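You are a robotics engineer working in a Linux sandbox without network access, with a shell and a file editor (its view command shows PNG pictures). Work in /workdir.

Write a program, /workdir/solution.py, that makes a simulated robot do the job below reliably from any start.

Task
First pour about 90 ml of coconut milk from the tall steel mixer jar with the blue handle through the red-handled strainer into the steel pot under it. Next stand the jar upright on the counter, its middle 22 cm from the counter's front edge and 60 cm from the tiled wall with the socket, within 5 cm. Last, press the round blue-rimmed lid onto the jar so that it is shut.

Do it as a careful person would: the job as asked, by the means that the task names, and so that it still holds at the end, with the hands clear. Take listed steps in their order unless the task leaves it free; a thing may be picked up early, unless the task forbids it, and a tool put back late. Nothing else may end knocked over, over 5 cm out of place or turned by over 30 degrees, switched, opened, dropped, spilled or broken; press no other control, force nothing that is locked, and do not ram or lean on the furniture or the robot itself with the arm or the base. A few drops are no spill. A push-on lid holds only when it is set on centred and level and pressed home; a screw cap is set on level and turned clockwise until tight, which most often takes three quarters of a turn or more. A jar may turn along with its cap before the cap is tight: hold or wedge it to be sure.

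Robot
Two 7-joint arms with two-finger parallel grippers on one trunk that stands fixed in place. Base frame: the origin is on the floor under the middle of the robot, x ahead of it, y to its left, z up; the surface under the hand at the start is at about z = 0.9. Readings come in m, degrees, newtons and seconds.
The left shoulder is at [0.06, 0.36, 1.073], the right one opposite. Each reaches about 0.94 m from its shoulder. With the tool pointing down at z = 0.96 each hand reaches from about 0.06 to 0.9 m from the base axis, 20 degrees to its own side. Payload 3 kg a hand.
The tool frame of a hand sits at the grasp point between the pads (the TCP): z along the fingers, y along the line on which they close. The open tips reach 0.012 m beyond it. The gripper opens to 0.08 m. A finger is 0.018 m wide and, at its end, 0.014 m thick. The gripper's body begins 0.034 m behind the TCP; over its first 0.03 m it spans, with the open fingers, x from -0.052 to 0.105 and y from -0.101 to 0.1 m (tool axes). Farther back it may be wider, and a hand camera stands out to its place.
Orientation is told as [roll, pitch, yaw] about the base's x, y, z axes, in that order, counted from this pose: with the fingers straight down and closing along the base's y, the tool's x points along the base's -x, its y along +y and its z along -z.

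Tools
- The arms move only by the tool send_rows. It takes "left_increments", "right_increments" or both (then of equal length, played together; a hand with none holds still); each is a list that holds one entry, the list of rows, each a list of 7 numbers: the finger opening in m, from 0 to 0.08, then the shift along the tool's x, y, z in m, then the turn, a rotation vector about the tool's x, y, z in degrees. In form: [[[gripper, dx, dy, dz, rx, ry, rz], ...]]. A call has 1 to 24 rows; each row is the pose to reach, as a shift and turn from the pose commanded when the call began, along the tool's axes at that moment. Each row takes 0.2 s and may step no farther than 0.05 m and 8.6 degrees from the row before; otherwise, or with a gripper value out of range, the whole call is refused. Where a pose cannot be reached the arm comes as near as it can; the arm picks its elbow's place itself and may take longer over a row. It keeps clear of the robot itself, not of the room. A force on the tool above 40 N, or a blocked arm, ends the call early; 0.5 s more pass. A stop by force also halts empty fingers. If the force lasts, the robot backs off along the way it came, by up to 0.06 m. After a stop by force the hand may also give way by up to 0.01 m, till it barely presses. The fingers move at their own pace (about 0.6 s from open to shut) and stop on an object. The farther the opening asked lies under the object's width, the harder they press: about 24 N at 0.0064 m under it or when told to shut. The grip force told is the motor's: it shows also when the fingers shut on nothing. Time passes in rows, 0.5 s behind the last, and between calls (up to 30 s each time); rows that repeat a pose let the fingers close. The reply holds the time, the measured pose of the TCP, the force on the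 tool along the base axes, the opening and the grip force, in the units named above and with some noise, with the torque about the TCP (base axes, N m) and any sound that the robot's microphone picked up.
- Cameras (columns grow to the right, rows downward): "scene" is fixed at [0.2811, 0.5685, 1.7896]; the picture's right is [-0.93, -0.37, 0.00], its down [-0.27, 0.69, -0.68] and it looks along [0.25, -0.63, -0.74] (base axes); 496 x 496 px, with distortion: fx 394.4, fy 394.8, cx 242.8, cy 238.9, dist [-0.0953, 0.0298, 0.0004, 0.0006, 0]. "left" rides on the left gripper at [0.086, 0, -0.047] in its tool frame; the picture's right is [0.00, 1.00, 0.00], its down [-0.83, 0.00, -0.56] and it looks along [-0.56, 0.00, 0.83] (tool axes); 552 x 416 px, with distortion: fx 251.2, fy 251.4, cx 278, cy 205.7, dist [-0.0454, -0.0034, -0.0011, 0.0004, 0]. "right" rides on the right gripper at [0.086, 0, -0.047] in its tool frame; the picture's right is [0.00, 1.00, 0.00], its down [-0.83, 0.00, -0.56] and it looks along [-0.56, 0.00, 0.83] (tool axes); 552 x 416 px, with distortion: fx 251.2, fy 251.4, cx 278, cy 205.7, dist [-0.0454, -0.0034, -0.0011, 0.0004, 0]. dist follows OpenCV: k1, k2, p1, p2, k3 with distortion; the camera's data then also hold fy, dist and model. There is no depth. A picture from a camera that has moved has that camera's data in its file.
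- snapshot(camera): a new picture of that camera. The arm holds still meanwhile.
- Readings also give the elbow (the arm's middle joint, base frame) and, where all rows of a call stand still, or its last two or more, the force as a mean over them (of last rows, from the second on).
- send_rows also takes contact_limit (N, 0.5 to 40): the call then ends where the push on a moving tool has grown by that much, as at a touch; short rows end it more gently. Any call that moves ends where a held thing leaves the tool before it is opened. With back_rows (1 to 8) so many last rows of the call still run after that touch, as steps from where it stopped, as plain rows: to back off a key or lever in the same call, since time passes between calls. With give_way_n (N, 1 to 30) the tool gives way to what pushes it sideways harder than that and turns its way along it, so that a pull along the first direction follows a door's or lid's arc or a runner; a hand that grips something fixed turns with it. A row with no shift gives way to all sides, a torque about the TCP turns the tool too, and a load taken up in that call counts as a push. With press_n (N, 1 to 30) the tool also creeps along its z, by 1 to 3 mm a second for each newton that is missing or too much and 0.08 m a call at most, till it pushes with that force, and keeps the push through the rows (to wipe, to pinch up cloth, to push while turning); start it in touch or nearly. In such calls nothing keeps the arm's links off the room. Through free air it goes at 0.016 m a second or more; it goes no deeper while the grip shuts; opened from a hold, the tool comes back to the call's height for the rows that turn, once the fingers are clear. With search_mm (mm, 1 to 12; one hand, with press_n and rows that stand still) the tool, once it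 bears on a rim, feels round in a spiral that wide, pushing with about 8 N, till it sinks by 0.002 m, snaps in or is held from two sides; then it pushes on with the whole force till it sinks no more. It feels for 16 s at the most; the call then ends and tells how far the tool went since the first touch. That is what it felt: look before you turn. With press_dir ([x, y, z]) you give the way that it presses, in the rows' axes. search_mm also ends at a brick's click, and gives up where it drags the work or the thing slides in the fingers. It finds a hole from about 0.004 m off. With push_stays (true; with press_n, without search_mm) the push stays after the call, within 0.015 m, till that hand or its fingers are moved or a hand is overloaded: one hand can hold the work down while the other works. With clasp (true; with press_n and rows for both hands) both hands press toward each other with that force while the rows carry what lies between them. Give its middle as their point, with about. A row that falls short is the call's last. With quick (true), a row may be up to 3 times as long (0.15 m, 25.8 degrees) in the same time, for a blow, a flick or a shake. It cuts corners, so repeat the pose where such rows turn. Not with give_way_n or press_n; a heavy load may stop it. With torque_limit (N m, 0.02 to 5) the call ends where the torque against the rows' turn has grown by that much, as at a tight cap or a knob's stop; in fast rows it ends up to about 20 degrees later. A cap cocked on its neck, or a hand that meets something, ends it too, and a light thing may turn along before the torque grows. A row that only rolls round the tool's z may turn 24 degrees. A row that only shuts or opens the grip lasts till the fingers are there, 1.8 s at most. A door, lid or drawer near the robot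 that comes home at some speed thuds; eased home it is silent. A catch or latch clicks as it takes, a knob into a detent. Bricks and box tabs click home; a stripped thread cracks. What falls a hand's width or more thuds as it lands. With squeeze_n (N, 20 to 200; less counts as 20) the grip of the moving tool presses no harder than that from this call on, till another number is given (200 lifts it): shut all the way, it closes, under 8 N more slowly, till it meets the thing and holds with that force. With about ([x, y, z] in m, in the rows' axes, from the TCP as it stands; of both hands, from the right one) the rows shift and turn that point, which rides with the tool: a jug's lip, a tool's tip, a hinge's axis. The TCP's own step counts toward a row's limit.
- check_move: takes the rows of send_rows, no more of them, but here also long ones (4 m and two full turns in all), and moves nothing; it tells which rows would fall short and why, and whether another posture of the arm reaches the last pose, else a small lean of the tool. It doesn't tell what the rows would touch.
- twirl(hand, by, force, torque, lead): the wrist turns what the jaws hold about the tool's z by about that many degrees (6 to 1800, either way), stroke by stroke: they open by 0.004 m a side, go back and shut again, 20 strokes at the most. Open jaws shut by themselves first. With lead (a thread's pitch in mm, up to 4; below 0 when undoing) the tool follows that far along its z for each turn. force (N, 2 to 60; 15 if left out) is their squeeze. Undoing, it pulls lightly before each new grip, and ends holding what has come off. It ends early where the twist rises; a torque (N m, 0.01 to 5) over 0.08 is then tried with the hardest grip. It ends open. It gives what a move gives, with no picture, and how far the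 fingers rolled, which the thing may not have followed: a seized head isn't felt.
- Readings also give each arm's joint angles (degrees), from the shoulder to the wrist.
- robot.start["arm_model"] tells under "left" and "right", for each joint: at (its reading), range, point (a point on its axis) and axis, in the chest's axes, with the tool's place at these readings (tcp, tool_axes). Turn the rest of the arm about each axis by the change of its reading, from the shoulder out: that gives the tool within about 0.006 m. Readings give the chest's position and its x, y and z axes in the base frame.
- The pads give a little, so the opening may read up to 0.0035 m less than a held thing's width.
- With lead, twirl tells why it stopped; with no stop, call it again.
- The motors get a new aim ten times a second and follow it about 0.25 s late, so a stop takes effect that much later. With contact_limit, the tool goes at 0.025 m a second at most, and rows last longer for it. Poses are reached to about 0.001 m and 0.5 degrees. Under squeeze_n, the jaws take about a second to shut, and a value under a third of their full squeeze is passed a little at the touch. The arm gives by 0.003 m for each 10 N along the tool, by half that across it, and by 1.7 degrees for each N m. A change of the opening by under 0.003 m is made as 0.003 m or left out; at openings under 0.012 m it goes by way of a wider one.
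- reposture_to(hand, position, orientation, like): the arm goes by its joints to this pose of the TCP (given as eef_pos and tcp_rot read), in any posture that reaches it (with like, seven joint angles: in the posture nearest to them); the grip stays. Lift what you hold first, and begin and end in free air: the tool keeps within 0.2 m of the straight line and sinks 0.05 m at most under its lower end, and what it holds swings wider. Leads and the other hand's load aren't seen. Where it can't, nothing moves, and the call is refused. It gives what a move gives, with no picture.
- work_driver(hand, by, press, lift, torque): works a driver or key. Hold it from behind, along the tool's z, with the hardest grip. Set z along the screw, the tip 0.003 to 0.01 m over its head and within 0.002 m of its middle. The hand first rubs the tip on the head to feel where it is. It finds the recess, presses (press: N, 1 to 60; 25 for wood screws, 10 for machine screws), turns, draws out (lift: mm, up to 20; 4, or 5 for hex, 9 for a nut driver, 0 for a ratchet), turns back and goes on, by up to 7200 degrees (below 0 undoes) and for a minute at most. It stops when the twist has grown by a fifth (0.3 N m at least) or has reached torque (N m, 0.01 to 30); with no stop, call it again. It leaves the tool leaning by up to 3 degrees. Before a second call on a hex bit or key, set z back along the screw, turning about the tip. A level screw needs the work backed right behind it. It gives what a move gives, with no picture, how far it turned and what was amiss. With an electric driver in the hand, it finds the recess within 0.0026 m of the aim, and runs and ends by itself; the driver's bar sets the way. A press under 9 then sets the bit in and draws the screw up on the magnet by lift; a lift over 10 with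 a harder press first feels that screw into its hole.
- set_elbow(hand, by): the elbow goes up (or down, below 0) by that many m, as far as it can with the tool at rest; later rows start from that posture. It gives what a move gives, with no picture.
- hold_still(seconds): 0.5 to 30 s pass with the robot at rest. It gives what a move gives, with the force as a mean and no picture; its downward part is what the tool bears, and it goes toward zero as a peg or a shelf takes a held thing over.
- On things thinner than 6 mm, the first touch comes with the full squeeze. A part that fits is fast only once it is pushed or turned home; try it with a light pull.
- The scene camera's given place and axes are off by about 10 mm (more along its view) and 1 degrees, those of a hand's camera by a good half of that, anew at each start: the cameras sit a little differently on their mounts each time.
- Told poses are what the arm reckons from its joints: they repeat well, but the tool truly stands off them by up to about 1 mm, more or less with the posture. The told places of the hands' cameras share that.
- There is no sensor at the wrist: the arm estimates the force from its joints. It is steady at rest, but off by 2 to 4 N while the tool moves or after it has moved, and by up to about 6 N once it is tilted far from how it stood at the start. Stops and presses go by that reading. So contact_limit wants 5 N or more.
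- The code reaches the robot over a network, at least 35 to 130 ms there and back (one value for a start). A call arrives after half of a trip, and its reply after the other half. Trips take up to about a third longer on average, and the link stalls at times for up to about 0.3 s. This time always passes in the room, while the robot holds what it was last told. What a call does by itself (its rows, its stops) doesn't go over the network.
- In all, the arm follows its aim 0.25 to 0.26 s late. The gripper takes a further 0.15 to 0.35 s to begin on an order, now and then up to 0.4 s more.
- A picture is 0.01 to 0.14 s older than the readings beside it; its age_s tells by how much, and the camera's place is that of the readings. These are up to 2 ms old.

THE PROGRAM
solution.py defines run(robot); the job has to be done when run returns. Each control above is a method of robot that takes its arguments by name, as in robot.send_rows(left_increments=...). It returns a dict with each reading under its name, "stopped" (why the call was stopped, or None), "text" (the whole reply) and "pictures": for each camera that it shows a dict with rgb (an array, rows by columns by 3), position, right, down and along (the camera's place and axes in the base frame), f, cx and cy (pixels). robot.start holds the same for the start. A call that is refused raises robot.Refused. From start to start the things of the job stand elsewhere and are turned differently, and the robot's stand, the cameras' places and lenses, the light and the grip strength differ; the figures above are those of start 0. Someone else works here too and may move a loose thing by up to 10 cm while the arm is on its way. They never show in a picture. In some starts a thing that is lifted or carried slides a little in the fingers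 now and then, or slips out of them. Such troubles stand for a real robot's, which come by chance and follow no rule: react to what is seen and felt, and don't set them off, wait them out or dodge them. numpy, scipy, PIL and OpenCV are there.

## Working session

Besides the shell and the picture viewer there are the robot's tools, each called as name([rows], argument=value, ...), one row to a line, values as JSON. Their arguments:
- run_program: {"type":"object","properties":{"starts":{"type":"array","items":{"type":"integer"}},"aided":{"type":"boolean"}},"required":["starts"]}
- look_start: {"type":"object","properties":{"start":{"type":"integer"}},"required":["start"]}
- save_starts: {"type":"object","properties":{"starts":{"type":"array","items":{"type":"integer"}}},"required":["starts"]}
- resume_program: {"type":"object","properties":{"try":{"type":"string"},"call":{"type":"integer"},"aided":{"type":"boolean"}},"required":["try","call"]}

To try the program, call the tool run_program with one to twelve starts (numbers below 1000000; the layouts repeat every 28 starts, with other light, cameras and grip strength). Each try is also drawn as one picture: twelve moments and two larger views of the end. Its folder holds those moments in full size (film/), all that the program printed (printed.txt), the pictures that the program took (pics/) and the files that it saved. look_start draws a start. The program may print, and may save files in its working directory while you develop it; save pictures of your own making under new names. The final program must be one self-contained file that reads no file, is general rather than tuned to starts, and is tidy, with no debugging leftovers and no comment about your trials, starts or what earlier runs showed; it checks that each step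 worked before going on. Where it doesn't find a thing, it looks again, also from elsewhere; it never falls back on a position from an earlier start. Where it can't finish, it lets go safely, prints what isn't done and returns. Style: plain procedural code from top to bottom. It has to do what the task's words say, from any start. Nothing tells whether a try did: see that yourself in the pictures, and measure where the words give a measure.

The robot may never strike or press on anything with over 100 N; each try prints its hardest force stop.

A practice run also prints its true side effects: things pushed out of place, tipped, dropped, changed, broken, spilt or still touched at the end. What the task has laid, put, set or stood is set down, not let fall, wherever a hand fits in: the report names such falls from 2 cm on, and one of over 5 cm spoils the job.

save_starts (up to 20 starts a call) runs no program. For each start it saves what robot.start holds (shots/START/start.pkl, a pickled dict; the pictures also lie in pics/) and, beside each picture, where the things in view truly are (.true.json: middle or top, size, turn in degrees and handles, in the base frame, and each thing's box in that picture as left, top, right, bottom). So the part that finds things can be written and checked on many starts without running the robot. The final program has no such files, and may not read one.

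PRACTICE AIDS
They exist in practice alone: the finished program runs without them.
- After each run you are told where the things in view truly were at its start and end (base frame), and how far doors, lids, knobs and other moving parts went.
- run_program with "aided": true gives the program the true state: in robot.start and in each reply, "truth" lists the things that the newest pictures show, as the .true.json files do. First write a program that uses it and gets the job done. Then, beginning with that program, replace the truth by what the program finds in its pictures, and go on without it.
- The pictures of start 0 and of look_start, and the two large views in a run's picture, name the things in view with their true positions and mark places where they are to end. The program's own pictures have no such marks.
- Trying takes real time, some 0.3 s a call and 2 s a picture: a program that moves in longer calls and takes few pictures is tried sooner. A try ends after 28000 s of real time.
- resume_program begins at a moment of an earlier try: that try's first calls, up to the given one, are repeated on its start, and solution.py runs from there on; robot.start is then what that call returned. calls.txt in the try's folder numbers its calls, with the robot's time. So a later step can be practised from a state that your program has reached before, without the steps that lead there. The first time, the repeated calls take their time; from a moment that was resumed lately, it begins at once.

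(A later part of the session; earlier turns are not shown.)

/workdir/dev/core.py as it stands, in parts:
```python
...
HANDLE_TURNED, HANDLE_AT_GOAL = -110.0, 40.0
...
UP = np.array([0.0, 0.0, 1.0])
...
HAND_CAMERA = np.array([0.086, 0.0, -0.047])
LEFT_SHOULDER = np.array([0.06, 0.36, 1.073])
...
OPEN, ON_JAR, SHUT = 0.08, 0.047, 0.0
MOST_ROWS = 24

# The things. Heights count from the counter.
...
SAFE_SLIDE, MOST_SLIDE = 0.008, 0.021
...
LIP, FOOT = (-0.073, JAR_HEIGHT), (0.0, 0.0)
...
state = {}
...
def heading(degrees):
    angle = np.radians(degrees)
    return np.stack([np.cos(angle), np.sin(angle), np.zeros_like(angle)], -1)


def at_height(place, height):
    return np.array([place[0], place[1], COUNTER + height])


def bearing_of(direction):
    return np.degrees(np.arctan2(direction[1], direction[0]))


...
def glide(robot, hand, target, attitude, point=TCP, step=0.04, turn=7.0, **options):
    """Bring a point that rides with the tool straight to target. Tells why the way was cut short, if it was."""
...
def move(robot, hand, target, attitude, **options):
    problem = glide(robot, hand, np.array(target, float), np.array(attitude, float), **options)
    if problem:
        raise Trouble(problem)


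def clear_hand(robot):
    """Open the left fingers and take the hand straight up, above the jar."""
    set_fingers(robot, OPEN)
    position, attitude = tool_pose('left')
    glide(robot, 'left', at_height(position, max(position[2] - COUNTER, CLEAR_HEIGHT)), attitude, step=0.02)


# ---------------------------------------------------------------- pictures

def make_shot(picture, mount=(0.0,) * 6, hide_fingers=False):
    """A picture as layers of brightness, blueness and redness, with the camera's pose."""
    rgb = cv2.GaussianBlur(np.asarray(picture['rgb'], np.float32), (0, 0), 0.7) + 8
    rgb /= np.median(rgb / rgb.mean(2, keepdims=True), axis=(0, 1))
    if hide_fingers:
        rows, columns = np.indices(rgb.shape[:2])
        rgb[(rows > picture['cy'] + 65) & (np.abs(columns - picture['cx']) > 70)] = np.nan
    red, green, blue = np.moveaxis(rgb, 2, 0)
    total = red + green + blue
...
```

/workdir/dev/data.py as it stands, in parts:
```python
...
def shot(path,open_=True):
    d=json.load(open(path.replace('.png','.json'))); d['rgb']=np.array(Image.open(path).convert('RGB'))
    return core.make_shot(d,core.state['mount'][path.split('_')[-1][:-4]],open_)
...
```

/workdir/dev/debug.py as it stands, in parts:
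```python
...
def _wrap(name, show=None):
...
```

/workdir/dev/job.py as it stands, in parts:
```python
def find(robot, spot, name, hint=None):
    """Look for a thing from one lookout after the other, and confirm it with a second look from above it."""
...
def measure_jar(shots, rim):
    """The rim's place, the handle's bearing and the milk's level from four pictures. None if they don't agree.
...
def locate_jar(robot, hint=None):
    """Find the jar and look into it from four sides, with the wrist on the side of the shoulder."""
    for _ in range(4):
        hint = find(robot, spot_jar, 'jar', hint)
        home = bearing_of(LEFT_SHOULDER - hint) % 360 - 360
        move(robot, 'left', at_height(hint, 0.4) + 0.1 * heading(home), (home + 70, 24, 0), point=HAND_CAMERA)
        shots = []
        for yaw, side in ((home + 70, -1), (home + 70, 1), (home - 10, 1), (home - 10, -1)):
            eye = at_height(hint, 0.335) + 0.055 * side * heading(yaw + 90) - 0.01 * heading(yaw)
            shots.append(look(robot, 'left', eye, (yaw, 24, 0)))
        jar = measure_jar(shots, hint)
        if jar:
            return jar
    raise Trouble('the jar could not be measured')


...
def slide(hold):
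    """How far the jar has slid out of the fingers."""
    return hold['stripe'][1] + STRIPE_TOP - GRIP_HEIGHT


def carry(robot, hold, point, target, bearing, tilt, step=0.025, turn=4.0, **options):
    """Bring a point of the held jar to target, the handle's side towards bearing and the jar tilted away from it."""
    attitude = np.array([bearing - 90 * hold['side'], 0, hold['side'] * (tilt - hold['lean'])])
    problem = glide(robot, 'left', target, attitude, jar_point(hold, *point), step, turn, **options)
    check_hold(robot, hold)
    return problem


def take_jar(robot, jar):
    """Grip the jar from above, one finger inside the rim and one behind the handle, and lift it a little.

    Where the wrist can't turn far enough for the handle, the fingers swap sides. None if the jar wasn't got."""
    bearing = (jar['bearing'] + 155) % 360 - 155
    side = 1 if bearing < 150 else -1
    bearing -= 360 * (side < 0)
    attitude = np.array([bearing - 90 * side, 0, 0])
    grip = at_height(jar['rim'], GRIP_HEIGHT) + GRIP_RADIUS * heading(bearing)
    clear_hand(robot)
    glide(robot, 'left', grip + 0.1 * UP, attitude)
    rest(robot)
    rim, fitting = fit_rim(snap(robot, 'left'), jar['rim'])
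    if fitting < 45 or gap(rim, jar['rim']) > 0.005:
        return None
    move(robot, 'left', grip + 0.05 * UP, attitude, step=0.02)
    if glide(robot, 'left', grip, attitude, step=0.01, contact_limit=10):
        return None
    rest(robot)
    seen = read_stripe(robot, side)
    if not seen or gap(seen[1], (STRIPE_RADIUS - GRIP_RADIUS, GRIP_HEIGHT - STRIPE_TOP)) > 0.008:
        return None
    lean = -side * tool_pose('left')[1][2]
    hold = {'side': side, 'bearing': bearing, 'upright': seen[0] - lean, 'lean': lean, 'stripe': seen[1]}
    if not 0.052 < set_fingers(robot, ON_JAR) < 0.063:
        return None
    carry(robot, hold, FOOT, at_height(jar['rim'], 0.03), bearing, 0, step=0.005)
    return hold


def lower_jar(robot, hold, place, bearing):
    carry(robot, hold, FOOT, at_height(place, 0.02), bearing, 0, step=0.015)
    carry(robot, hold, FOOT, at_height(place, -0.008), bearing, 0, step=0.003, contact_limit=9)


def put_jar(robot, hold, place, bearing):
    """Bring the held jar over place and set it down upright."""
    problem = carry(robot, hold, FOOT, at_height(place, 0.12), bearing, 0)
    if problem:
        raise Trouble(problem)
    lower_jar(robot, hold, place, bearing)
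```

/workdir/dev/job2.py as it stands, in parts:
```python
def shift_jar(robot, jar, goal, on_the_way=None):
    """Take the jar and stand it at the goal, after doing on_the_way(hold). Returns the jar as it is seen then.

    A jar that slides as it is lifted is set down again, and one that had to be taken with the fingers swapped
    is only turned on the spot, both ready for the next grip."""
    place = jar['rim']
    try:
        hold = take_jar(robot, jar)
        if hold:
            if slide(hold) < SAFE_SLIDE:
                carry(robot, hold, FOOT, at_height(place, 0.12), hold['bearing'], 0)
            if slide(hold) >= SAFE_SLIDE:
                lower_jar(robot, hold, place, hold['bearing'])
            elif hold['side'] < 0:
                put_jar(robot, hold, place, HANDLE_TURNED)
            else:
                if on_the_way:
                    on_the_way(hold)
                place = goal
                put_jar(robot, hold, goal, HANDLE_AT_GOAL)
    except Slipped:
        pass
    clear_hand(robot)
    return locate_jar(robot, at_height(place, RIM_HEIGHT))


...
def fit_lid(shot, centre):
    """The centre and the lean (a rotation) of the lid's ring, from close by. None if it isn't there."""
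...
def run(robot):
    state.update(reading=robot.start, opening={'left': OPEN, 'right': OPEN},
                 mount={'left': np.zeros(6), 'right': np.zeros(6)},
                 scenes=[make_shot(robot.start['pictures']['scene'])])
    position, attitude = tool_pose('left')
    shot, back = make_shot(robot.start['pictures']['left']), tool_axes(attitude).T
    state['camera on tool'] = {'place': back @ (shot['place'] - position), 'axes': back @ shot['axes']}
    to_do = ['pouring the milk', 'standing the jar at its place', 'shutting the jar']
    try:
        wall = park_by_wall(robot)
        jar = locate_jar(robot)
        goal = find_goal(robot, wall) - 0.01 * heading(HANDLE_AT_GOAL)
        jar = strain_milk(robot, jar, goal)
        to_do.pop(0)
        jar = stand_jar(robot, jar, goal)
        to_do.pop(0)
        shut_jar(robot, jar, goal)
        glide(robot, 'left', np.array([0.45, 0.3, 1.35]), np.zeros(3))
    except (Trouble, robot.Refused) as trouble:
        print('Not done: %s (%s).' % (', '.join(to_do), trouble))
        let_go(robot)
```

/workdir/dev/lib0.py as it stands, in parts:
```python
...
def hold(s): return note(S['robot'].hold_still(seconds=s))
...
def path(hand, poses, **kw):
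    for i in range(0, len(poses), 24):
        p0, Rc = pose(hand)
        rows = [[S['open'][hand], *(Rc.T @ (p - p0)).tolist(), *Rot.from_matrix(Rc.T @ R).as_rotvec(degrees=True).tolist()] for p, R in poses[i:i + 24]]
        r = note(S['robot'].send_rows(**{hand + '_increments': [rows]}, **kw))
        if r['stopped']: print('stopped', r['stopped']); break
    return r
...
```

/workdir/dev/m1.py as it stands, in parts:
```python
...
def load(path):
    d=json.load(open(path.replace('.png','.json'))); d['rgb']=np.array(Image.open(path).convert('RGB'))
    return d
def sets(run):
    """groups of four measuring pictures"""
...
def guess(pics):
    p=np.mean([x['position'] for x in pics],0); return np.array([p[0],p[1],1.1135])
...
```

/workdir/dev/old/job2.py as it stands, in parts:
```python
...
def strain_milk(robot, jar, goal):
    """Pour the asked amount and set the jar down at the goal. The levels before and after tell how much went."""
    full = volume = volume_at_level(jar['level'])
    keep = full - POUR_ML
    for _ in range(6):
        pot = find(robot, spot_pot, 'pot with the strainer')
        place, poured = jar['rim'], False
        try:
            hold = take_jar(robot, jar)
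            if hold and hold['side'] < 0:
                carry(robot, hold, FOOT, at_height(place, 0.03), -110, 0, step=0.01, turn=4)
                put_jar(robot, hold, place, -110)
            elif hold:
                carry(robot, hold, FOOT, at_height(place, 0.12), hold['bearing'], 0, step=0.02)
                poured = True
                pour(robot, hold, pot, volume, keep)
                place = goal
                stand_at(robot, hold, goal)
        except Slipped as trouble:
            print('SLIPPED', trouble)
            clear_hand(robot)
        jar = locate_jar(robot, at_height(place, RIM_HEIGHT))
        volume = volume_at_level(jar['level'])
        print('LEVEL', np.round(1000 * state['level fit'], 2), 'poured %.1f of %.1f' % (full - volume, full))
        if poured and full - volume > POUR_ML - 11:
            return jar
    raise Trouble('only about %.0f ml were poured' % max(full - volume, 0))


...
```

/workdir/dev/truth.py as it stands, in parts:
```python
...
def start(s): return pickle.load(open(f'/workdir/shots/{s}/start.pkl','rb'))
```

```bash
cd /workdir && for f in core job job2; do cp dev/$f.py dev/old/${f}_v22.py; done && python - <<'E'
import re
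def sub(path, old, new):
    s=open(path).read(); assert s.count(old)==1,(path,old,s.count(old)); open(path,'w').write(s.replace(old,new))
sub('dev/core.py', "MOST_ROWS = 24\n", "HAND_CLEAR = np.array([0.45, 0.3, 1.35])\nMOST_ROWS = 24\n")
sub('dev/core.py', '''attitude, step=0.02)


# ---------------------------------------------------------------- pictures
''', '''attitude, step=0.02)


def unwind_arm(robot):
    """Go back to the first posture if the moves so far have wound the left shoulder far round towards its stop."""
    if abs(state['reading']['left_joint angles'][0]) > 70:
        glide(robot, 'left', HAND_CLEAR, np.zeros(3))
        state['reading'] = robot.reposture_to(hand='left', position=HAND_CLEAR.tolist(), orientation=[0, 0, 0],
                                              like=robot.start['left_joint angles'])


# ---------------------------------------------------------------- pictures
''')
sub('dev/job.py', '''    move(robot, 'left', grip + 0.05 * UP, attitude, step=0.02)
    if glide(robot, 'left', grip, attitude, step=0.01, contact_limit=10):
        return None
''', '''    if (glide(robot, 'left', grip + 0.05 * UP, attitude, step=0.02)
            or glide(robot, 'left', grip, attitude, step=0.01, contact_limit=10)):
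        return None
''')
sub('dev/job.py', '''    for _ in range(4):
        hint = find(robot, spot_jar, 'jar', hint)
''', '''    for _ in range(4):
        unwind_arm(robot)
        hint = find(robot, spot_jar, 'jar', hint)
''')
sub('dev/job2.py', '''        if hold:
            if slide(hold) < SAFE_SLIDE:
                carry(robot, hold, FOOT, at_height(place, 0.12), hold['bearing'], 0)
            if slide(hold) >= SAFE_SLIDE:
                lower_jar(robot, hold, place, hold['bearing'])
            elif hold['side'] < 0:
                put_jar(robot, hold, place, HANDLE_TURNED)
            else:
''', '''        if hold and hold['side'] < 0:
            lower_jar(robot, hold, place, HANDLE_TURNED)
        elif hold:
            if slide(hold) < SAFE_SLIDE:
                carry(robot, hold, FOOT, at_height(place, 0.12), hold['bearing'], 0)
            if slide(hold) >= SAFE_SLIDE:
                lower_jar(robot, hold, place, hold['bearing'])
            else:
''')
sub('dev/job2.py', "glide(robot, 'left', np.array([0.45, 0.3, 1.35]), np.zeros(3))", "glide(robot, 'left', HAND_CLEAR, np.zeros(3))")
E
cat > dev/x6.py <<'E'

_wrap('locate_jar', lambda out, *a: ('joints', state['reading']['left_joint angles']))
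_wrap('unwind_arm', lambda out, *a: ('joints', state['reading']['left_joint angles'], state['reading']['stopped']))
def snapped():
    return False
E
cat dev/core.py dev/job.py dev/job2.py dev/debug.py dev/x6.py > solution.py && python -c "import ast;ast.parse(open('/workdir/solution.py').read())"
```

```text
(no output)
```

run_program(starts=[200,203,205,208,9014,7008])

```text
start 200: the program ran to its end; ended at 358 s after 266 calls; force stops 0; side effects: none; picture: runs/041_start200/film.png
truly, at the start (base frame, m): mixer jar middle [0.423, -0.017, 1.008], turned -158.0 degrees; steel pot middle [0.813, 0.161, 0.95], turned -90.0 degrees; black granite counter top [0.7, 0.1, 0.9], turned -90.0 degrees; steel tumbler middle [0.644, -0.287, 0.953], turned -90.0 degrees; chilli paste bowl middle [0.535, 0.297, 0.918], turned -90.0 degrees; square bowl middle [0.641, 0.317, 0.932], turned -78.0 degrees; strainer middle [0.747, 0.106, 0.976], turned -139.0 degrees
truly, at the end (base frame, m): mixer jar middle [0.447, -0.089, 1.008], turned 40.0 degrees; steel pot middle [0.813, 0.161, 0.95], turned -90.0 degrees; black granite counter top [0.7, 0.1, 0.9], turned -90.0 degrees; socket switch middle [0.482, -0.68, 1.109], turned to 8.0 degrees (shut -8.0, open 8.0); mixer plug middle [0.56, -0.673, 1.11], turned -180.0 degrees; peeled garlic clove middle [0.51, -0.428, 0.908]; garlic bowl middle [0.52, -0.43, 0.912], turned -90.0 degrees; peeled garlic clove middle [0.53, -0.431, 0.908]; top right counter unit drawer middle [0.453, -0.445, 0.779], slid to 0.0 (shut 0.0, open 0.475); mixer jar lid middle [0.428, -0.105, 1.132], turned -90.0 degrees; steel tumbler middle [0.644, -0.287, 0.953], turned -90.0 degrees; chilli paste bowl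 middle [0.535, 0.297, 0.918], turned -90.0 degrees
truly, parts that move: socket switch turns from -8 (shut) to 8 (open) degrees: 8 at the start, 8 to 8 on the way, 8 at the end; mixer speed dial turns from 0 (shut) to 105 (open) degrees: -0 at the start, -0 to -0 on the way, -0 at the end; mixer reset button slides from 0 (shut) to 3 (open) mm: -0 at the start, -0 to -0 on the way, -0 at the end; mixer coupler turns from 0 (shut) to 360 (open) degrees: -0 at the start, -0 to -0 on the way, -0 at the end; top right counter unit drawer slides from 0 (shut) to 475 (open) mm: 0 at the start, 0 to 0 on the way, 0 at the end

start 203: the program ran to its end; ended at 373 s after 277 calls; force stops 0; side effects: none; picture: runs/041_start203/film.png
truly, at the start (base frame, m): mixer jar middle [0.388, 0.01, 1.008], turned -160.0 degrees; steel pot middle [0.813, 0.161, 0.95], turned -90.0 degrees; black granite counter top [0.7, 0.1, 0.9], turned -90.0 degrees; chilli paste bowl middle [0.535, 0.297, 0.918], turned -90.0 degrees; square bowl middle [0.641, 0.317, 0.932], turned -78.0 degrees; square plate middle [0.596, 0.356, 0.908], turned -85.0 degrees; mixer jar lid middle [0.36, 0.2, 0.925], turned -90.0 degrees; strainer middle [0.747, 0.106, 0.976], turned -139.0 degrees; measuring jug middle [0.6, 0.635, 0.972], turned -110.0 degrees; coconut pulp middle [0.811, 0.16, 0.967]
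truly, at the end (base frame, m): mixer jar middle [0.438, -0.082, 1.008], turned 40.0 degrees; steel pot middle [0.813, 0.161, 0.95], turned -90.0 degrees; black granite counter top [0.7, 0.1, 0.9], turned -90.0 degrees; socket switch middle [0.482, -0.68, 1.109], turned to 8.0 degrees (shut -8.0, open 8.0); mixer plug middle [0.56, -0.673, 1.11], turned -180.0 degrees; peeled garlic clove middle [0.51, -0.428, 0.908]; garlic bowl middle [0.52, -0.43, 0.912], turned -90.0 degrees; peeled garlic clove middle [0.53, -0.431, 0.908]; mixer jar lid middle [0.419, -0.098, 1.132], turned -90.0 degrees; steel tumbler middle [0.644, -0.287, 0.953], turned -90.0 degrees; chilli paste bowl middle [0.535, 0.297, 0.918], turned -90.0 degrees
truly, parts that move: socket switch turns from -8 (shut) to 8 (open) degrees: 8 at the start, 8 to 8 on the way, 8 at the end; mixer reset button slides from 0 (shut) to 3 (open) mm: -0 at the start, -0 to -0 on the way, -0 at the end; mixer coupler turns from 0 (shut) to 360 (open) degrees: -0 at the start, -0 to -0 on the way, -0 at the end; mixer speed dial turns from 0 (shut) to 105 (open) degrees: -0 at the start, -0 to -0 on the way, -0 at the end

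start 205: the program ran to its end; ended at 299 s after 216 calls; force stops 0; side effects: none; picture: runs/041_start205/film.png
truly, at the start (base frame, m): mixer jar middle [0.404, 0.002, 1.008], turned -171.0 degrees; steel pot middle [0.813, 0.161, 0.95], turned -90.0 degrees; black granite counter top [0.7, 0.1, 0.9], turned -90.0 degrees; steel tumbler middle [0.644, -0.287, 0.953], turned -90.0 degrees; mixer jar lid middle [0.36, 0.2, 0.925], turned -90.0 degrees
truly, at the end (base frame, m): mixer jar middle [0.441, -0.086, 1.008], turned 40.0 degrees; steel pot middle [0.813, 0.161, 0.95], turned -90.0 degrees; black granite counter top [0.7, 0.1, 0.9], turned -90.0 degrees; mixer plug middle [0.56, -0.673, 1.11], turned 180.0 degrees; peeled garlic clove middle [0.51, -0.428, 0.908]; garlic bowl middle [0.52, -0.43, 0.912], turned -90.0 degrees; peeled garlic clove middle [0.53, -0.431, 0.908]; top right counter unit drawer middle [0.453, -0.445, 0.779], slid to 0.0 (shut 0.0, open 0.475); mixer jar lid middle [0.422, -0.102, 1.132], turned -90.0 degrees; steel tumbler middle [0.644, -0.287, 0.953], turned -90.0 degrees; chilli paste bowl middle [0.535, 0.297, 0.918], turned -90.0 degrees
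truly, parts that move: socket switch turns from -8 (shut) to 8 (open) degrees: 8 at the start, 8 to 8 on the way, 8 at the end; mixer speed dial turns from 0 (shut) to 105 (open) degrees: -0 at the start, -0 to -0 on the way, -0 at the end; mixer reset button slides from 0 (shut) to 3 (open) mm: -0 at the start, -0 to -0 on the way, -0 at the end; jar safety pin slides from 0 (shut) to 4 (open) mm: -0 at the start, -0 to -0 on the way, -0 at the end; mixer coupler turns from 0 (shut) to 360 (open) degrees: -0 at the start, -0 to -0 on the way, -0 at the end; top right counter unit drawer slides from 0 (shut) to 475 (open) mm: 0 at the start, 0 to 0 on the way, 0 at the end

start 208: the program ran to its end; ended at 303 s after 218 calls; force stops 0; side effects: none; picture: runs/041_start208/film.png
truly, at the start (base frame, m): mixer jar middle [0.417, 0.003, 1.008], turned -166.0 degrees; steel pot middle [0.813, 0.161, 0.95], turned -90.0 degrees; black granite counter top [0.7, 0.1, 0.9], turned -90.0 degrees; steel tumbler middle [0.644, -0.287, 0.953], turned -90.0 degrees; mixer speed dial middle [0.824, -0.156, 0.989], turned to -0.0 degrees (shut 0.0, open 105.0); mixer jar lid middle [0.36, 0.2, 0.925], turned -90.0 degrees; chilli paste bowl middle [0.535, 0.297, 0.918], turned -90.0 degrees; mixer coupler middle [0.928, -0.202, 1.084], turned to -0.0 degrees (shut 0.0, open 360.0); peeled garlic clove middle [0.51, -0.428, 0.908]; garlic bowl middle [0.52, -0.43, 0.912], turned -90.0 degrees; peeled garlic clove middle [0.53, -0.431, 0.908]
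truly, at the end (base frame, m): mixer jar middle [0.441, -0.082, 1.008], turned 41.0 degrees; steel pot middle [0.813, 0.161, 0.95], turned -90.0 degrees; black granite counter top [0.7, 0.1, 0.9], turned -90.0 degrees; socket switch middle [0.482, -0.68, 1.109], turned to 8.0 degrees (shut -8.0, open 8.0); peeled garlic clove middle [0.51, -0.428, 0.908]; garlic bowl middle [0.52, -0.43, 0.912], turned -90.0 degrees; mixer plug middle [0.56, -0.673, 1.11], turned 180.0 degrees; peeled garlic clove middle [0.53, -0.431, 0.908]; top right counter unit drawer middle [0.453, -0.445, 0.779], slid to 0.0 (shut 0.0, open 0.475); mixer jar lid middle [0.422, -0.099, 1.132], turned -90.0 degrees; steel tumbler middle [0.644, -0.287, 0.953], turned -90.0 degrees; chilli paste bowl middle [0.535, 0.297, 0.918], turned -90.0 degrees
truly, parts that move: mixer speed dial turns from 0 (shut) to 105 (open) degrees: -0 at the start, -0 to -0 on the way, -0 at the end; mixer coupler turns from 0 (shut) to 360 (open) degrees: -0 at the start, -0 to -0 on the way, -0 at the end; socket switch turns from -8 (shut) to 8 (open) degrees: 8 at the start, 8 to 8 on the way, 8 at the end; mixer reset button slides from 0 (shut) to 3 (open) mm: -0 at the start, -0 to -0 on the way, -0 at the end; top right counter unit drawer slides from 0 (shut) to 475 (open) mm: 0 at the start, 0 to 0 on the way, 0 at the end

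start 9014: the program ran to its end; ended at 222 s after 173 calls; force stops 0; side effects: none; picture: runs/041_start9014/film.png
truly, at the start (base frame, m): mixer jar middle [0.419, -0.025, 1.008], turned -6.0 degrees; steel pot middle [0.813, 0.161, 0.95], turned -90.0 degrees; black granite counter top [0.7, 0.1, 0.9], turned -90.0 degrees; steel tumbler middle [0.644, -0.287, 0.953], turned -90.0 degrees; peeled garlic clove middle [0.51, -0.428, 0.908]; garlic bowl middle [0.52, -0.43, 0.912], turned -90.0 degrees; peeled garlic clove middle [0.53, -0.431, 0.908]; mixer speed dial middle [0.824, -0.156, 0.989], turned to -0.0 degrees (shut 0.0, open 105.0); chilli paste bowl middle [0.535, 0.297, 0.918], turned -90.0 degrees; strainer middle [0.747, 0.106, 0.976], turned -139.0 degrees
truly, at the end (base frame, m): mixer jar middle [0.442, -0.095, 1.008], turned 40.0 degrees; steel pot middle [0.813, 0.161, 0.95], turned -90.0 degrees; black granite counter top [0.7, 0.1, 0.9], turned -90.0 degrees; mixer plug middle [0.56, -0.673, 1.11], turned 180.0 degrees; peeled garlic clove middle [0.51, -0.428, 0.908]; garlic bowl middle [0.52, -0.43, 0.912], turned -90.0 degrees; peeled garlic clove middle [0.53, -0.431, 0.908]; mixer jar lid middle [0.423, -0.111, 1.132], turned -90.0 degrees; steel tumbler middle [0.644, -0.287, 0.953], turned -90.0 degrees; chilli paste bowl middle [0.535, 0.297, 0.918], turned -90.0 degrees
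truly, parts that move: mixer speed dial turns from 0 (shut) to 105 (open) degrees: -0 at the start, -0 to -0 on the way, -0 at the end; socket switch turns from -8 (shut) to 8 (open) degrees: 8 at the start, 8 to 8 on the way, 8 at the end; mixer reset button slides from 0 (shut) to 3 (open) mm: -0 at the start, -0 to -0 on the way, -0 at the end; mixer coupler turns from 0 (shut) to 360 (open) degrees: -0 at the start, -0 to -0 on the way, -0 at the end

start 7008: the program ran to its end; ended at 223 s after 172 calls; force stops 0; side effects: none; picture: runs/041_start7008/film.png
truly, at the start (base frame, m): mixer jar middle [0.413, 0.06, 1.008], turned -16.0 degrees; steel pot middle [0.813, 0.211, 0.95], turned -90.0 degrees; black granite counter top [0.7, 0.15, 0.9], turned -90.0 degrees; square bowl middle [0.641, 0.367, 0.932], turned -78.0 degrees; chilli paste bowl middle [0.535, 0.347, 0.918], turned -90.0 degrees; square plate middle [0.596, 0.406, 0.908], turned -85.0 degrees; measuring jug middle [0.6, 0.685, 0.972], turned -110.0 degrees; steel tumbler middle [0.644, -0.237, 0.953], turned -90.0 degrees
truly, at the end (base frame, m): mixer jar middle [0.441, -0.032, 1.008], turned 41.0 degrees; steel pot middle [0.813, 0.211, 0.95], turned -90.0 degrees; black granite counter top [0.7, 0.15, 0.9], turned -90.0 degrees; socket switch middle [0.482, -0.63, 1.109], turned to 8.0 degrees (shut -8.0, open 8.0); mixer plug middle [0.56, -0.623, 1.11], turned -180.0 degrees; peeled garlic clove middle [0.51, -0.378, 0.908]; garlic bowl middle [0.52, -0.38, 0.912], turned -90.0 degrees; peeled garlic clove middle [0.53, -0.381, 0.908]; top right counter unit drawer middle [0.453, -0.395, 0.779], slid to 0.0 (shut 0.0, open 0.475); mixer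 jar lid middle [0.422, -0.048, 1.132], turned -90.0 degrees; steel tumbler middle [0.644, -0.237, 0.953], turned -90.0 degrees; chilli paste bowl middle [0.535, 0.347, 0.918], turned -90.0 degrees
truly, parts that move: socket switch turns from -8 (shut) to 8 (open) degrees: 8 at the start, 8 to 8 on the way, 8 at the end; mixer speed dial turns from 0 (shut) to 105 (open) degrees: -0 at the start, -0 to -0 on the way, -0 at the end; mixer reset button slides from 0 (shut) to 3 (open) mm: -0 at the start, -0 to -0 on the way, -0 at the end; mixer coupler turns from 0 (shut) to 360 (open) degrees: -0 at the start, -0 to -0 on the way, -0 at the end; top right counter unit drawer slides from 0 (shut) to 475 (open) mm: 0 at the start, 0 to 0 on the way, 0 at the end
```

```bash
cd /workdir && python dev/brief.py 041 | cut -c1-330; for s in 200 203 205 208 9014 7008; do echo == $s; grep -E "lifted_load|seat_lid|press_n|unwind_arm|heard|snap" runs/041_start$s/log.txt | cut -c1-170; done
```

```text
041_start200 L [58.6, 58.9, 58.4, 50.7] exp 50.2 [('T', '81.24', '81.05')] q [(21.5, -7.7, -23.0)] z | 23@0 | -3@0 12@30 | -1@0 presses 3 finds 9 end 355 129 pour False 
041_start203 L [59.4, 59.3, 50.7] exp 51.1 [('T', '80.71', '80.72')] q [(-39.6, -128.7, 23.9)] z | 0@-1 | -2@0 1@67 presses 9 finds 7 end 370 
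041_start205 L [57.3, 57.2, 45.9] exp 48.9 [('T', '82.13', '82.40')] q [(35.2, -29.6, -24.6)] z | -0@-0 | -2@0 presses 3 finds 7 end 296 
041_start208 L [57.0, 57.1, 47.4] exp 48.6 [('T', '82.32', '82.27')] q [(37.6, -26.6, -27.7)] z | 0@0 | -0@0 6@66 12@70 presses 3 finds 7 end 300 
041_start7008 L [58.3, 51.0] exp 49.9 [('T', '81.42', '81.30')] q [(26.9, -23.8, -23.1)] z | -2@0 presses 3 finds 5 end 220 
041_start9014 L [59.1, 51.2] exp 50.7 [('T', '80.93', '81.00')] q [(29.3, -19.6, -24.7)] z | -1@0 4@-4 7@62 11@67 16@68 19@32 presses 3 finds 5 end 219 
== 200
8 unwind_arm ('joints', [7.2, -8.3, 5.1, 87.7, 0.7, 100.6, 12.4], None)
71 unwind_arm ('joints', [-5.9, 6.6, 61.9, 95.1, -7.2, 83.0, 37.0], None)
149 unwind_arm ('joints', [5.0, -23.6, 2.6, 101.4, 1.1, 102.3, 7.5], None)
267 unwind_arm ('joints', [35.3, 5.8, 8.6, 92.2, -0.9, 81.9, -6.0], None)
324 lifted_load 0.4
332 send (None, 'snap', [0.4233, -0.1081, 1.1564], 0.0335, ['press_n', 'press_dir'])
335 send (None, None, [0.4236, -0.1084, 1.1562], 0.0335, ['press_n', 'press_dir'])
338 send (None, None, [0.4235, -0.1082, 1.1561], 0.0335, ['press_n', 'press_dir'])
344 lifted_load 7.5
348 seat_lid True
== 203
9 unwind_arm ('joints', [-2.7, -16.4, 6.0, 107.0, 1.5, 89.3, 2.9], None)
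77 unwind_arm ('joints', [-27.6, -15.7, 73.7, 102.7, 10.8, 83.9, 24.2], None)
210 unwind_arm ('joints', [-27.3, 21.6, 82.2, 92.2, -18.3, 84.9, 6.0], None)
274 lifted_load 0.7
283 send (None, None, [0.4218, -0.099, 1.1527], 0.0345, ['press_n', 'press_dir'])
285 send (None, None, [0.4221, -0.0994, 1.1503], 0.0345, ['press_n', 'press_dir'])
288 send (None, None, [0.4218, -0.0994, 1.1477], 0.0348, ['press_n', 'press_dir'])
294 lifted_load 1.5
304 send (None, None, [0.4218, -0.0971, 1.1495], 0.0348, ['press_n', 'press_dir'])
306 send (None, None, [0.4215, -0.0969, 1.1476], 0.0348, ['press_n', 'press_dir'])
309 send (None, None, [0.4215, -0.097, 1.1476], 0.0348, ['press_n', 'press_dir'])
315 lifted_load 1.6
327 lifted_load 0.1
338 lifted_load 0.6
348 send (None, None, [0.4196, -0.0987, 1.1493], 0.0348, ['press_n', 'press_dir'])
350 send (None, 'snap', [0.4193, -0.0983, 1.1484], 0.0348, ['press_n', 'press_dir'])
353 send (None, None, [0.4194, -0.0984, 1.1484], 0.0348, ['press_n', 'press_dir'])
360 lifted_load 8.1
364 seat_lid True
== 205
8 unwind_arm ('joints', [12.3, -20.2, 8.1, 98.8, 2.9, 101.2, 20.4], None)
75 unwind_arm ('joints', [-10.4, -2.0, 62.2, 100.5, 0.7, 81.1, 31.7], None)
204 unwind_arm ('joints', [-17.6, 12.3, 66.6, 92.4, -9.6, 82.7, -0.3], None)
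266 lifted_load 2.6
275 send (None, None, [0.4239, -0.1009, 1.1514], 0.0334, ['press_n', 'press_dir'])
277 send (None, 'snap', [0.4234, -0.1006, 1.1507], 0.0334, ['press_n', 'press_dir'])
280 send (None, None, [0.4235, -0.1006, 1.1506], 0.0334, ['press_n', 'press_dir'])
286 lifted_load 7.0
290 seat_lid True
== 208
8 unwind_arm ('joints', [10.0, -25.9, 7.0, 107.0, 3.1, 98.7, 16.7], None)
73 unwind_arm ('joints', [-12.1, 2.7, 66.3, 97.7, -6.4, 84.0, 35.4], None)
210 unwind_arm ('joints', [7.4, -23.8, 1.0, 101.7, 0.4, 101.9, 8.4], None)
270 lifted_load 0.2
279 send (None, None, [0.4177, -0.0948, 1.1524], 0.0343, ['press_n', 'press_dir'])
281 send (None, 'snap', [0.418, -0.0951, 1.1513], 0.0343, ['press_n', 'press_dir'])
284 send (None, None, [0.4178, -0.095, 1.1494], 0.0343, ['press_n', 'press_dir'])
290 lifted_load 7.8
294 seat_lid True
== 9014
8 unwind_arm ('joints', [12.3, -8.2, 6.0, 85.9, 0.9, 102.2, 18.5], None)
132 unwind_arm ('joints', [10.4, 9.0, 34.5, 89.8, -0.8, 83.3, -5.3], None)
189 lifted_load 1.3
198 send (None, None, [0.4263, -0.1111, 1.152], 0.0344, ['press_n', 'press_dir'])
200 send (None, None, [0.4265, -0.1114, 1.1496], 0.0344, ['press_n', 'press_dir'])
203 send (None, None, [0.4269, -0.1115, 1.1479], 0.0344, ['press_n', 'press_dir'])
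208 send (None, 'snap', [0.4263, -0.1106, 1.1662], 0.0344, [])
209 lifted_load 8.4
213 seat_lid True
== 7008
8 unwind_arm ('joints', [-7.3, -12.3, -2.1, 98.7, -0.5, 93.5, -9.5], None)
131 unwind_arm ('joints', [-38.6, -4.2, 74.6, 100.7, 5.6, 80.5, -14.4], None)
190 lifted_load 0.2
199 send (None, None, [0.4257, -0.0505, 1.1516], 0.0335, ['press_n', 'press_dir'])
202 send (None, 'snap', [0.4253, -0.0504, 1.1507], 0.0335, ['press_n', 'press_dir'])
204 send (None, None, [0.4259, -0.0511, 1.1507], 0.0335, ['press_n', 'press_dir'])
210 lifted_load 7.3
215 seat_lid True
```

```bash
cd /workdir && awk '$1>=205' runs/041_start203/log.txt | grep -v "fit_lid" | cut -c1-220; echo; awk '$1>=130' runs/041_start9014/log.txt | cut -c1-220
```

```text
206 send ("stopped in row 11 (left hand): the force on the tool changed by as much as was asked; the commanded pose now lies on the row's line, as far along as the tool got", None, [0.4933, -0.0404, 1.089], 0.0571, ['con
206 read_stripe (2.92, [19.6, 1.5], 0.0571, [-50.0, 0.2, -3.2])
206 lower_jar None
210 unwind_arm ('joints', [-27.3, 21.6, 82.2, 92.2, -18.3, 84.9, 6.0], None)
213 find ('jar', [0.42, -0.098, 1.1135])
231 measure_jar ({'rim': [0.42177, -0.0989, 1.1135], 'bearing': 39.27449, 'level': 0.05074}, [1.9, -4.8, -4.4, -6.1, -7.7, 2.8])
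231 locate_jar ('joints', [-39.7, 74.7, 116.8, 122.7, -73.0, 81.9, -152.4])
245 find ('lid', [0.362, 0.2, 0.912])
258 take_lid True
260 held_lid [[-0.0, 0.0, 0.0325], [-45.0, 0.0, 0.0]]
262 bring_lid 0.2567
263 held_lid [[0.0, 0.0, 0.0333], [-45.0, 0.0, 0.0]]
266 bring_lid 0.2596
268 held_lid [[0.0, 0.0, 0.0328], [-45.0, 0.0, 0.0]]
270 bring_lid 0.2199
271 held_lid [[0.0, 0.0, 0.0329], [-45.0, 0.0, 0.0]]
272 bring_lid 0.2242
274 lifted_load 0.7
275 held_lid [[0.0, 0.0, 0.0325], [-45.0, 0.0, 0.0]]
276 bring_lid 0.2253
277 held_lid [[0.0, 0.0, 0.0324], [-45.0, 0.0, 0.0]]
280 send ("stopped in row 12 (left hand): the force on the tool changed by as much as was asked; the commanded pose now lies on the row's line, as far along as the tool got", None, [0.4217, -0.0988, 1.1528], 0.0345, ['co
280 bring_lid 0.2084
283 send (None, None, [0.4218, -0.099, 1.1527], 0.0345, ['press_n', 'press_dir'])
285 send (None, None, [0.4221, -0.0994, 1.1503], 0.0345, ['press_n', 'press_dir'])
288 send (None, None, [0.4218, -0.0994, 1.1477], 0.0348, ['press_n', 'press_dir'])
289 held_lid [[0.0, 0.0, 0.0301], [-45.0, 0.0, 0.0]]
291 bring_lid 0.2067
292 held_lid [[0.0, 0.0, 0.0301], [-45.0, 0.0, 0.0]]
293 bring_lid 0.2248
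294 lifted_load 1.5
296 held_lid [[0.0, 0.0, 0.0296], [-45.0, 0.0, 0.0]]
297 bring_lid 0.2251
298 held_lid [[0.0, 0.0, 0.0297], [-45.0, 0.0, 0.0]]
301 send ("stopped in row 12 (left hand): the force on the tool changed by as much as was asked; the commanded pose now lies on the row's line, as far along as the tool got", None, [0.4217, -0.0968, 1.1497], 0.0348, ['co
301 bring_lid 0.208
304 send (None, None, [0.4218, -0.0971, 1.1495], 0.0348, ['press_n', 'press_dir'])
306 send (None, None, [0.4215, -0.0969, 1.1476], 0.0348, ['press_n', 'press_dir'])
309 send (None, None, [0.4215, -0.097, 1.1476], 0.0348, ['press_n', 'press_dir'])
310 held_lid [[0.0, 0.0, 0.0299], [-45.0, 0.0, 0.0]]
311 bring_lid 0.2081
312 held_lid [[0.0, 0.0, 0.0303], [-45.0, 0.0, 0.0]]
314 bring_lid 0.2239
315 lifted_load 1.6
316 held_lid [[0.0, 0.0, 0.0297], [-45.0, 0.0, 0.0]]
317 bring_lid 0.225
318 held_lid [[0.0, 0.0, 0.0297], [-45.0, 0.0, 0.0]]
321 send ("stopped in row 9 (left hand): the force on the tool changed by as much as was asked; the commanded pose now lies on the row's line, as far along as the tool got", None, [0.4237, -0.099, 1.1559], 0.0348, ['cont
321 bring_lid 0.2142
322 held_lid [[0.0, 0.0, 0.0299], [-45.0, 0.0, 0.0]]
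324 bring_lid 0.2199
325 held_lid [[0.0, 0.0, 0.0296], [-45.0, 0.0, 0.0]]
326 bring_lid 0.2249
327 lifted_load 0.1
328 held_lid [[0.0, 0.0, 0.0298], [-45.0, 0.0, 0.0]]
329 bring_lid 0.2256
330 held_lid [[0.0, 0.0, 0.0297], [-45.0, 0.0, 0.0]]
333 send ("stopped in row 8 (left hand): the force on the tool changed by as much as was asked; the commanded pose now lies on the row's line, as far along as the tool got", None, [0.4222, -0.1009, 1.156], 0.0348, ['cont
333 bring_lid 0.2143
334 held_lid [[0.0, 0.0, 0.0302], [-45.0, 0.0, 0.0]]
335 bring_lid 0.2198
336 held_lid [[0.0, 0.0, 0.0301], [-45.0, 0.0, 0.0]]
337 bring_lid 0.2253
338 lifted_load 0.6
340 held_lid [[0.0, 0.0, 0.0296], [-45.0, 0.0, 0.0]]
341 bring_lid 0.2243
342 held_lid [[0.0, 0.0, 0.0297], [-45.0, 0.0, 0.0]]
345 send ("stopped in row 11 (left hand): the force on the tool changed by as much as was asked; the commanded pose now lies on the row's line, as far along as the tool got", None, [0.4195, -0.0988, 1.1497], 0.0348, ['co
345 bring_lid 0.208
348 send (None, None, [0.4196, -0.0987, 1.1493], 0.0348, ['press_n', 'press_dir'])
350 send (None, 'snap', [0.4193, -0.0983, 1.1484], 0.0348, ['press_n', 'press_dir'])
353 send (None, None, [0.4194, -0.0984, 1.1484], 0.0348, ['press_n', 'press_dir'])
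354 held_lid [[0.0, 0.0, 0.0302], [-45.0, 0.0, 0.0]]
355 bring_lid 0.2064
357 held_lid [[0.0, 0.0, 0.0303], [-45.0, 0.0, 0.0]]
358 bring_lid 0.2255
360 lifted_load 8.1
361 held_lid [[0.0, 0.0, 0.0302], [-45.0, 0.0, 0.0]]
364 send ("stopped in row 12 (left hand): the force on the tool changed by as much as was asked; the commanded pose now lies on the row's line, as far along as the tool got", None, [0.4197, -0.1, 1.149], 0.0348, ['contac
364 bring_lid 0.2068
364 seat_lid True
370 find ('lid', [0.42, -0.098, 1.119])

132 unwind_arm ('joints', [10.4, 9.0, 34.5, 89.8, -0.8, 83.3, -5.3], None)
135 find ('jar', [0.424, -0.11, 1.1135])
150 measure_jar ({'rim': [0.42572, -0.11075, 1.1135], 'bearing': 39.77642, 'level': 0.05123}, [-6.5, 1.6, -5.8, 13.5, -0.9, 2.4])
150 locate_jar ('joints', [31.7, -12.3, 11.9, 126.5, 14.4, 43.6, -207.0])
163 find ('lid', [0.36, 0.2, 0.912])
166 fit_lid [[0.3582, 0.202, 0.9202], [-0.6, -0.2, 0.0]]
169 fit_lid [[0.3586, 0.2006, 0.9123], [-0.6, -0.5, 0.0]]
175 take_lid True
176 fit_lid [[0.3585, 0.2, 0.9415], [-0.5, -0.7, 0.0]]
176 held_lid [[-0.0, -0.0, 0.0324], [-45.0, 0.0, 0.0]]
179 bring_lid 0.2573
180 fit_lid [[0.3597, 0.1986, 1.1683], [0.2, -0.8, 0.0]]
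180 held_lid [[-0.0, -0.0, 0.0331], [-45.0, 0.0, 0.0]]
183 bring_lid 0.2588
184 fit_lid [[0.4268, -0.1116, 1.1704], [-0.4, 0.0, 0.0]]
184 held_lid [[-0.0, -0.0, 0.033], [-45.0, 0.0, 0.0]]
186 bring_lid 0.2201
187 fit_lid [[0.4246, -0.112, 1.1358], [-1.1, -4.9, 0.0]]
187 held_lid [[-0.0006, -0.0013, 0.0294], [-45.1035, 4.3174, -2.9822]]
188 bring_lid 0.2256
189 lifted_load 1.3
190 fit_lid [[0.4262, -0.1106, 1.1338], [0.4, 4.1, 0.0]]
190 held_lid [[-0.0, -0.0, 0.0323], [-45.0, 0.0, 0.0]]
191 bring_lid 0.2253
192 fit_lid [[0.4257, -0.111, 1.1387], [-2.3, -4.6, 0.0]]
192 held_lid [[-0.0002, -0.0007, 0.0305], [-45.0691, 4.8323, -1.4383]]
195 send ("stopped in row 13 (left hand): the force on the tool changed by as much as was asked; the commanded pose now lies on the row's line, as far along as the tool got", None, [0.4265, -0.1112, 1.1529], 0.0344, ['co
195 bring_lid 0.2104
198 send (None, None, [0.4263, -0.1111, 1.152], 0.0344, ['press_n', 'press_dir'])
200 send (None, None, [0.4265, -0.1114, 1.1496], 0.0344, ['press_n', 'press_dir'])
203 send (None, None, [0.4269, -0.1115, 1.1479], 0.0344, ['press_n', 'press_dir'])
204 fit_lid [[0.4266, -0.1121, 1.1178], [-0.1, -0.6, 0.0]]
204 held_lid [[-0.0017, -0.0001, 0.03], [-44.8145, 3.0946, -1.2921]]
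205 bring_lid 0.2062
206 fit_lid [[0.4264, -0.1108, 1.1179], [-0.1, -0.4, 0.0]]
206 held_lid [[-0.0018, -0.0001, 0.0302], [-44.9122, 3.7487, -1.296]]
208 send (None, 'snap', [0.4263, -0.1106, 1.1662], 0.0344, [])
208 bring_lid 0.2239
209 lifted_load 8.4
210 fit_lid [[0.4256, -0.111, 1.1358], [0.2, 1.0, 0.0]]
210 held_lid [[-0.0023, -0.0002, 0.0299], [-44.857, 3.6668, -1.0957]]
213 send ("stopped in row 12 (left hand): the force on the tool changed by as much as was asked; the commanded pose now lies on the row's line, as far along as the tool got", None, [0.4258, -0.1099, 1.1494], 0.0344, ['co
213 bring_lid 0.2074
213 seat_lid True
219 find ('lid', [0.422, -0.11, 1.119])
```

```bash
cd /workdir && ls runs/041_start9014/pics | grep png | tail -16 | tr '\n' ' '; cat dev/sheet.py
```

```text
137_left.png 140_left.png 145_left.png 148_left.png 152_left.png 155_left.png 161_left.png 164_left.png 168_left.png 171_left.png 175_left.png 178_left.png 185_left.png 189_left.png 193_left.png 200_left.png import sys,glob
from PIL import Image, ImageDraw
# sheet.py out cols scale files...
out=sys.argv[1]; cols=int(sys.argv[2]); sc=float(sys.argv[3]); fs=sys.argv[4:]
ims=[Image.open(f).convert('RGB') for f in fs]
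w=int(max(i.width for i in ims)*sc); h=int(max(i.height for i in ims)*sc)
W=Image.new('RGB',(w*cols,h*((len(ims)+cols-1)//cols)))
d=ImageDraw.Draw(W)
for k,(i,f) in enumerate(zip(ims,fs)):
    W.paste(i.resize((int(i.width*sc),int(i.height*sc)),Image.BICUBIC),(w*(k%cols),h*(k//cols)))
    d.text((w*(k%cols)+3,h*(k//cols)+3),'/'.join(f.split('/')[-3:]).replace('pics/',''),fill=(255,255,0))
W.save(out)
```

```bash
cd /workdir && python dev/sheet.py /tmp/s.png 3 0.9 $(for n in 155 161 164 168 171 175; do echo runs/041_start9014/pics/${n}_left.png; done); grep -n snapshot runs/041_start9014/calls.txt | tail -14 | tr '\n' ';'
```

```text
123:123 159.9 s snapshot;126:126 162.8 s snapshot;129:129 165.7 s snapshot;132:132 168.9 s snapshot;137:137 176.3 s snapshot;140:140 179.8 s snapshot;143:143 183.8 s snapshot;146:146 187.1 s snapshot;150:150 190.1 s snapshot;153:153 192.2 s snapshot;159:159 204.1 s snapshot;162:162 206.4 s snapshot;166:166 210.1 s snapshot;172:172 218.8 s snapshot;
```

View /tmp/s.png

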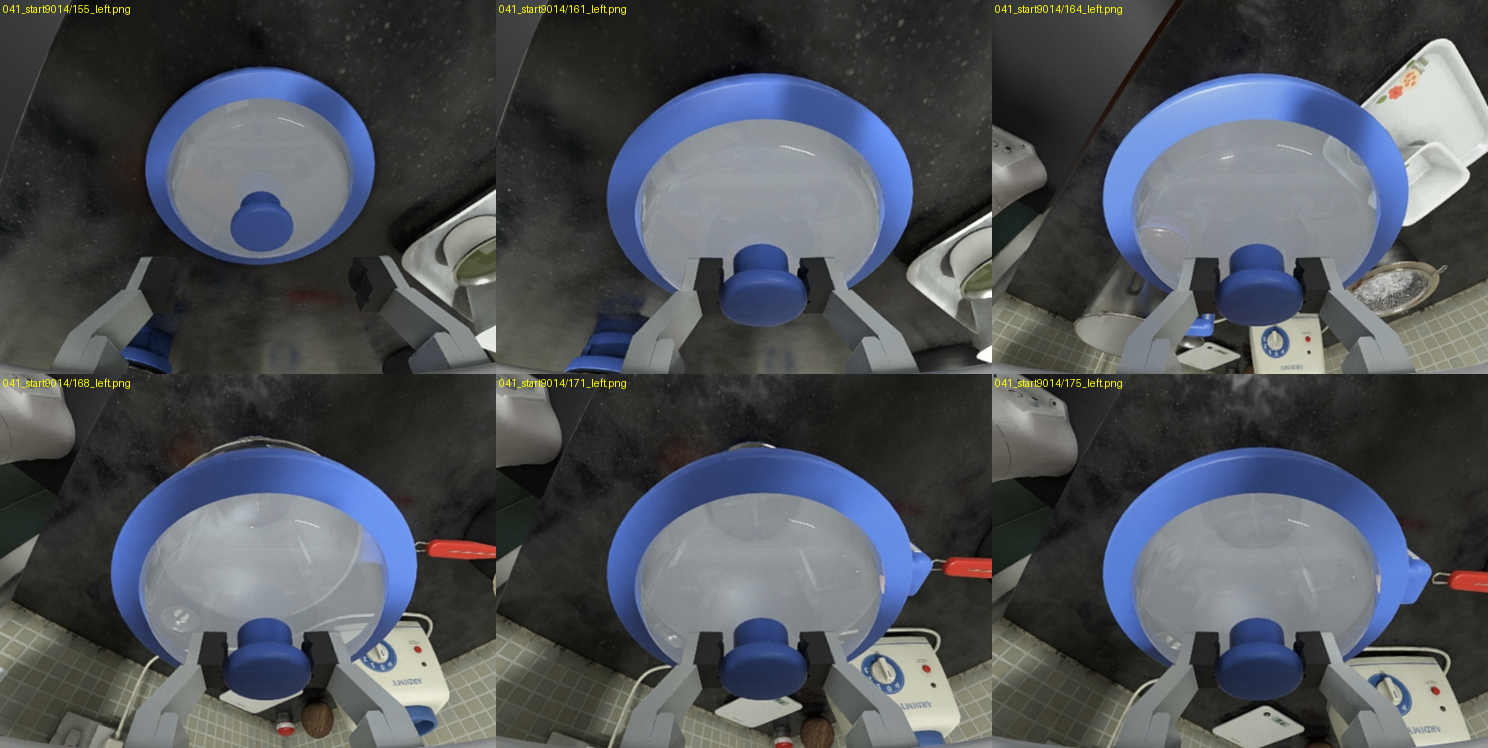

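```bash
cd /workdir && cat dev/m1.py | head -40; cat runs/041_start9014/pics/171_left.json
```

```text
import sys, json, re, glob, numpy as np
sys.path.insert(0,'/tmp')
import sol
from sol import *
from PIL import Image
def load(path):
    d=json.load(open(path.replace('.png','.json'))); d['rgb']=np.array(Image.open(path).convert('RGB'))
    return d
def sets(run):
    """groups of four measuring pictures"""
    files=sorted(glob.glob(run+'/pics/*_left.png')); out=[]; cur=[]
    for f in files:
        d=json.load(open(f.replace('.png','.json')))
        if abs(d['position'][2]-1.235)<0.004 and d['along'][2]<-0.9: cur.append(f)
        else:
            if len(cur)==4: out.append(cur)
            cur=[]
    if len(cur)==4: out.append(cur)
    return out
def guess(pics):
    p=np.mean([x['position'] for x in pics],0); return np.array([p[0],p[1],1.1135])
if __name__=='__main__':
    run='runs/023_start119'
    S=sets(run); print(S)
    pics=[load(f) for f in S[0]]
    for hint in ([0.412,0.02],[0.41,0.018],[0.414,0.024],[0.408,0.014]):
        state['mount']={'left':np.zeros(6)}
        rim=np.r_[hint,1.1135]
        for k in range(3):
            j=measure_jar([make_shot(p,state['mount']['left'],True) for p in pics],rim)
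            print(hint,k,j and (np.round(j['rim'],4),round(j['level']*1000,2)),np.round(1000*state['mount']['left'],1))
            if j: rim=j['rim']
{"position": [0.3642, -0.0503, 1.2116], "right": [0.7076, 0.7066, -0.002], "down": [0.5859, -0.5852, 0.5606], "along": [0.3949, -0.3979, -0.8281], "f": 251.2, "cx": 278.0, "cy": 205.7, "fy": 251.4, "dist": [-0.0454, -0.0034, -0.0011, 0.0004, 0], "model": "radial", "age_s": 0.025}
```

```bash
cd /workdir && cat dev/core.py dev/job.py dev/job2.py > /tmp/sol.py && cat > dev/m8.py <<'E'
import sys; sys.path.insert(0,'/workdir/dev')
from m1 import *
import pickle
from multiprocessing import Pool
CAM=np.array([[0,1,0],[-0.8284,0,-0.5601],[-0.5601,0,0.8284]]).T
def held(run):
    S=sets(run)
    if not S: return []
    state['mount']={'left':np.zeros(6)}
    pics=[load(f) for f in S[-1]]
    for k in range(2):
        j=measure_jar([make_shot(p,state['mount']['left'],True) for p in pics],guess(pics)+0.01*heading(bearing_of(LEFT_SHOULDER-guess(pics))+30))
    if not j: return []
    out=[]
    for f in sorted(glob.glob(run+'/pics/*_left.png')):
        if f<=S[-1][-1]: continue
        p=load(f); shot=make_shot(p,state['mount']['left'])
        axes=shot['axes']@CAM.T; pos=shot['place']-axes@HAND_CAMERA
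        exp=pos+axes@(0,0,0.032)
        r=fit_lid(shot,exp)
        if r and np.linalg.norm(r[0]-exp)<0.012: out.append((f,state['mount']['left'],pos,axes))
    return out
if __name__=='__main__':
    runs=sorted(glob.glob('runs/02[234]_*')+glob.glob('runs/041_*'))
    with Pool(4) as P: H=P.map(held,runs)
    pickle.dump(H,open('/tmp/held.pkl','wb')); print(sum(map(len,H)))
E
time python dev/m8.py; nproc
```

```text
427
2
real	0m47.031s
user	1m29.694s
sys	0m1.445s
```

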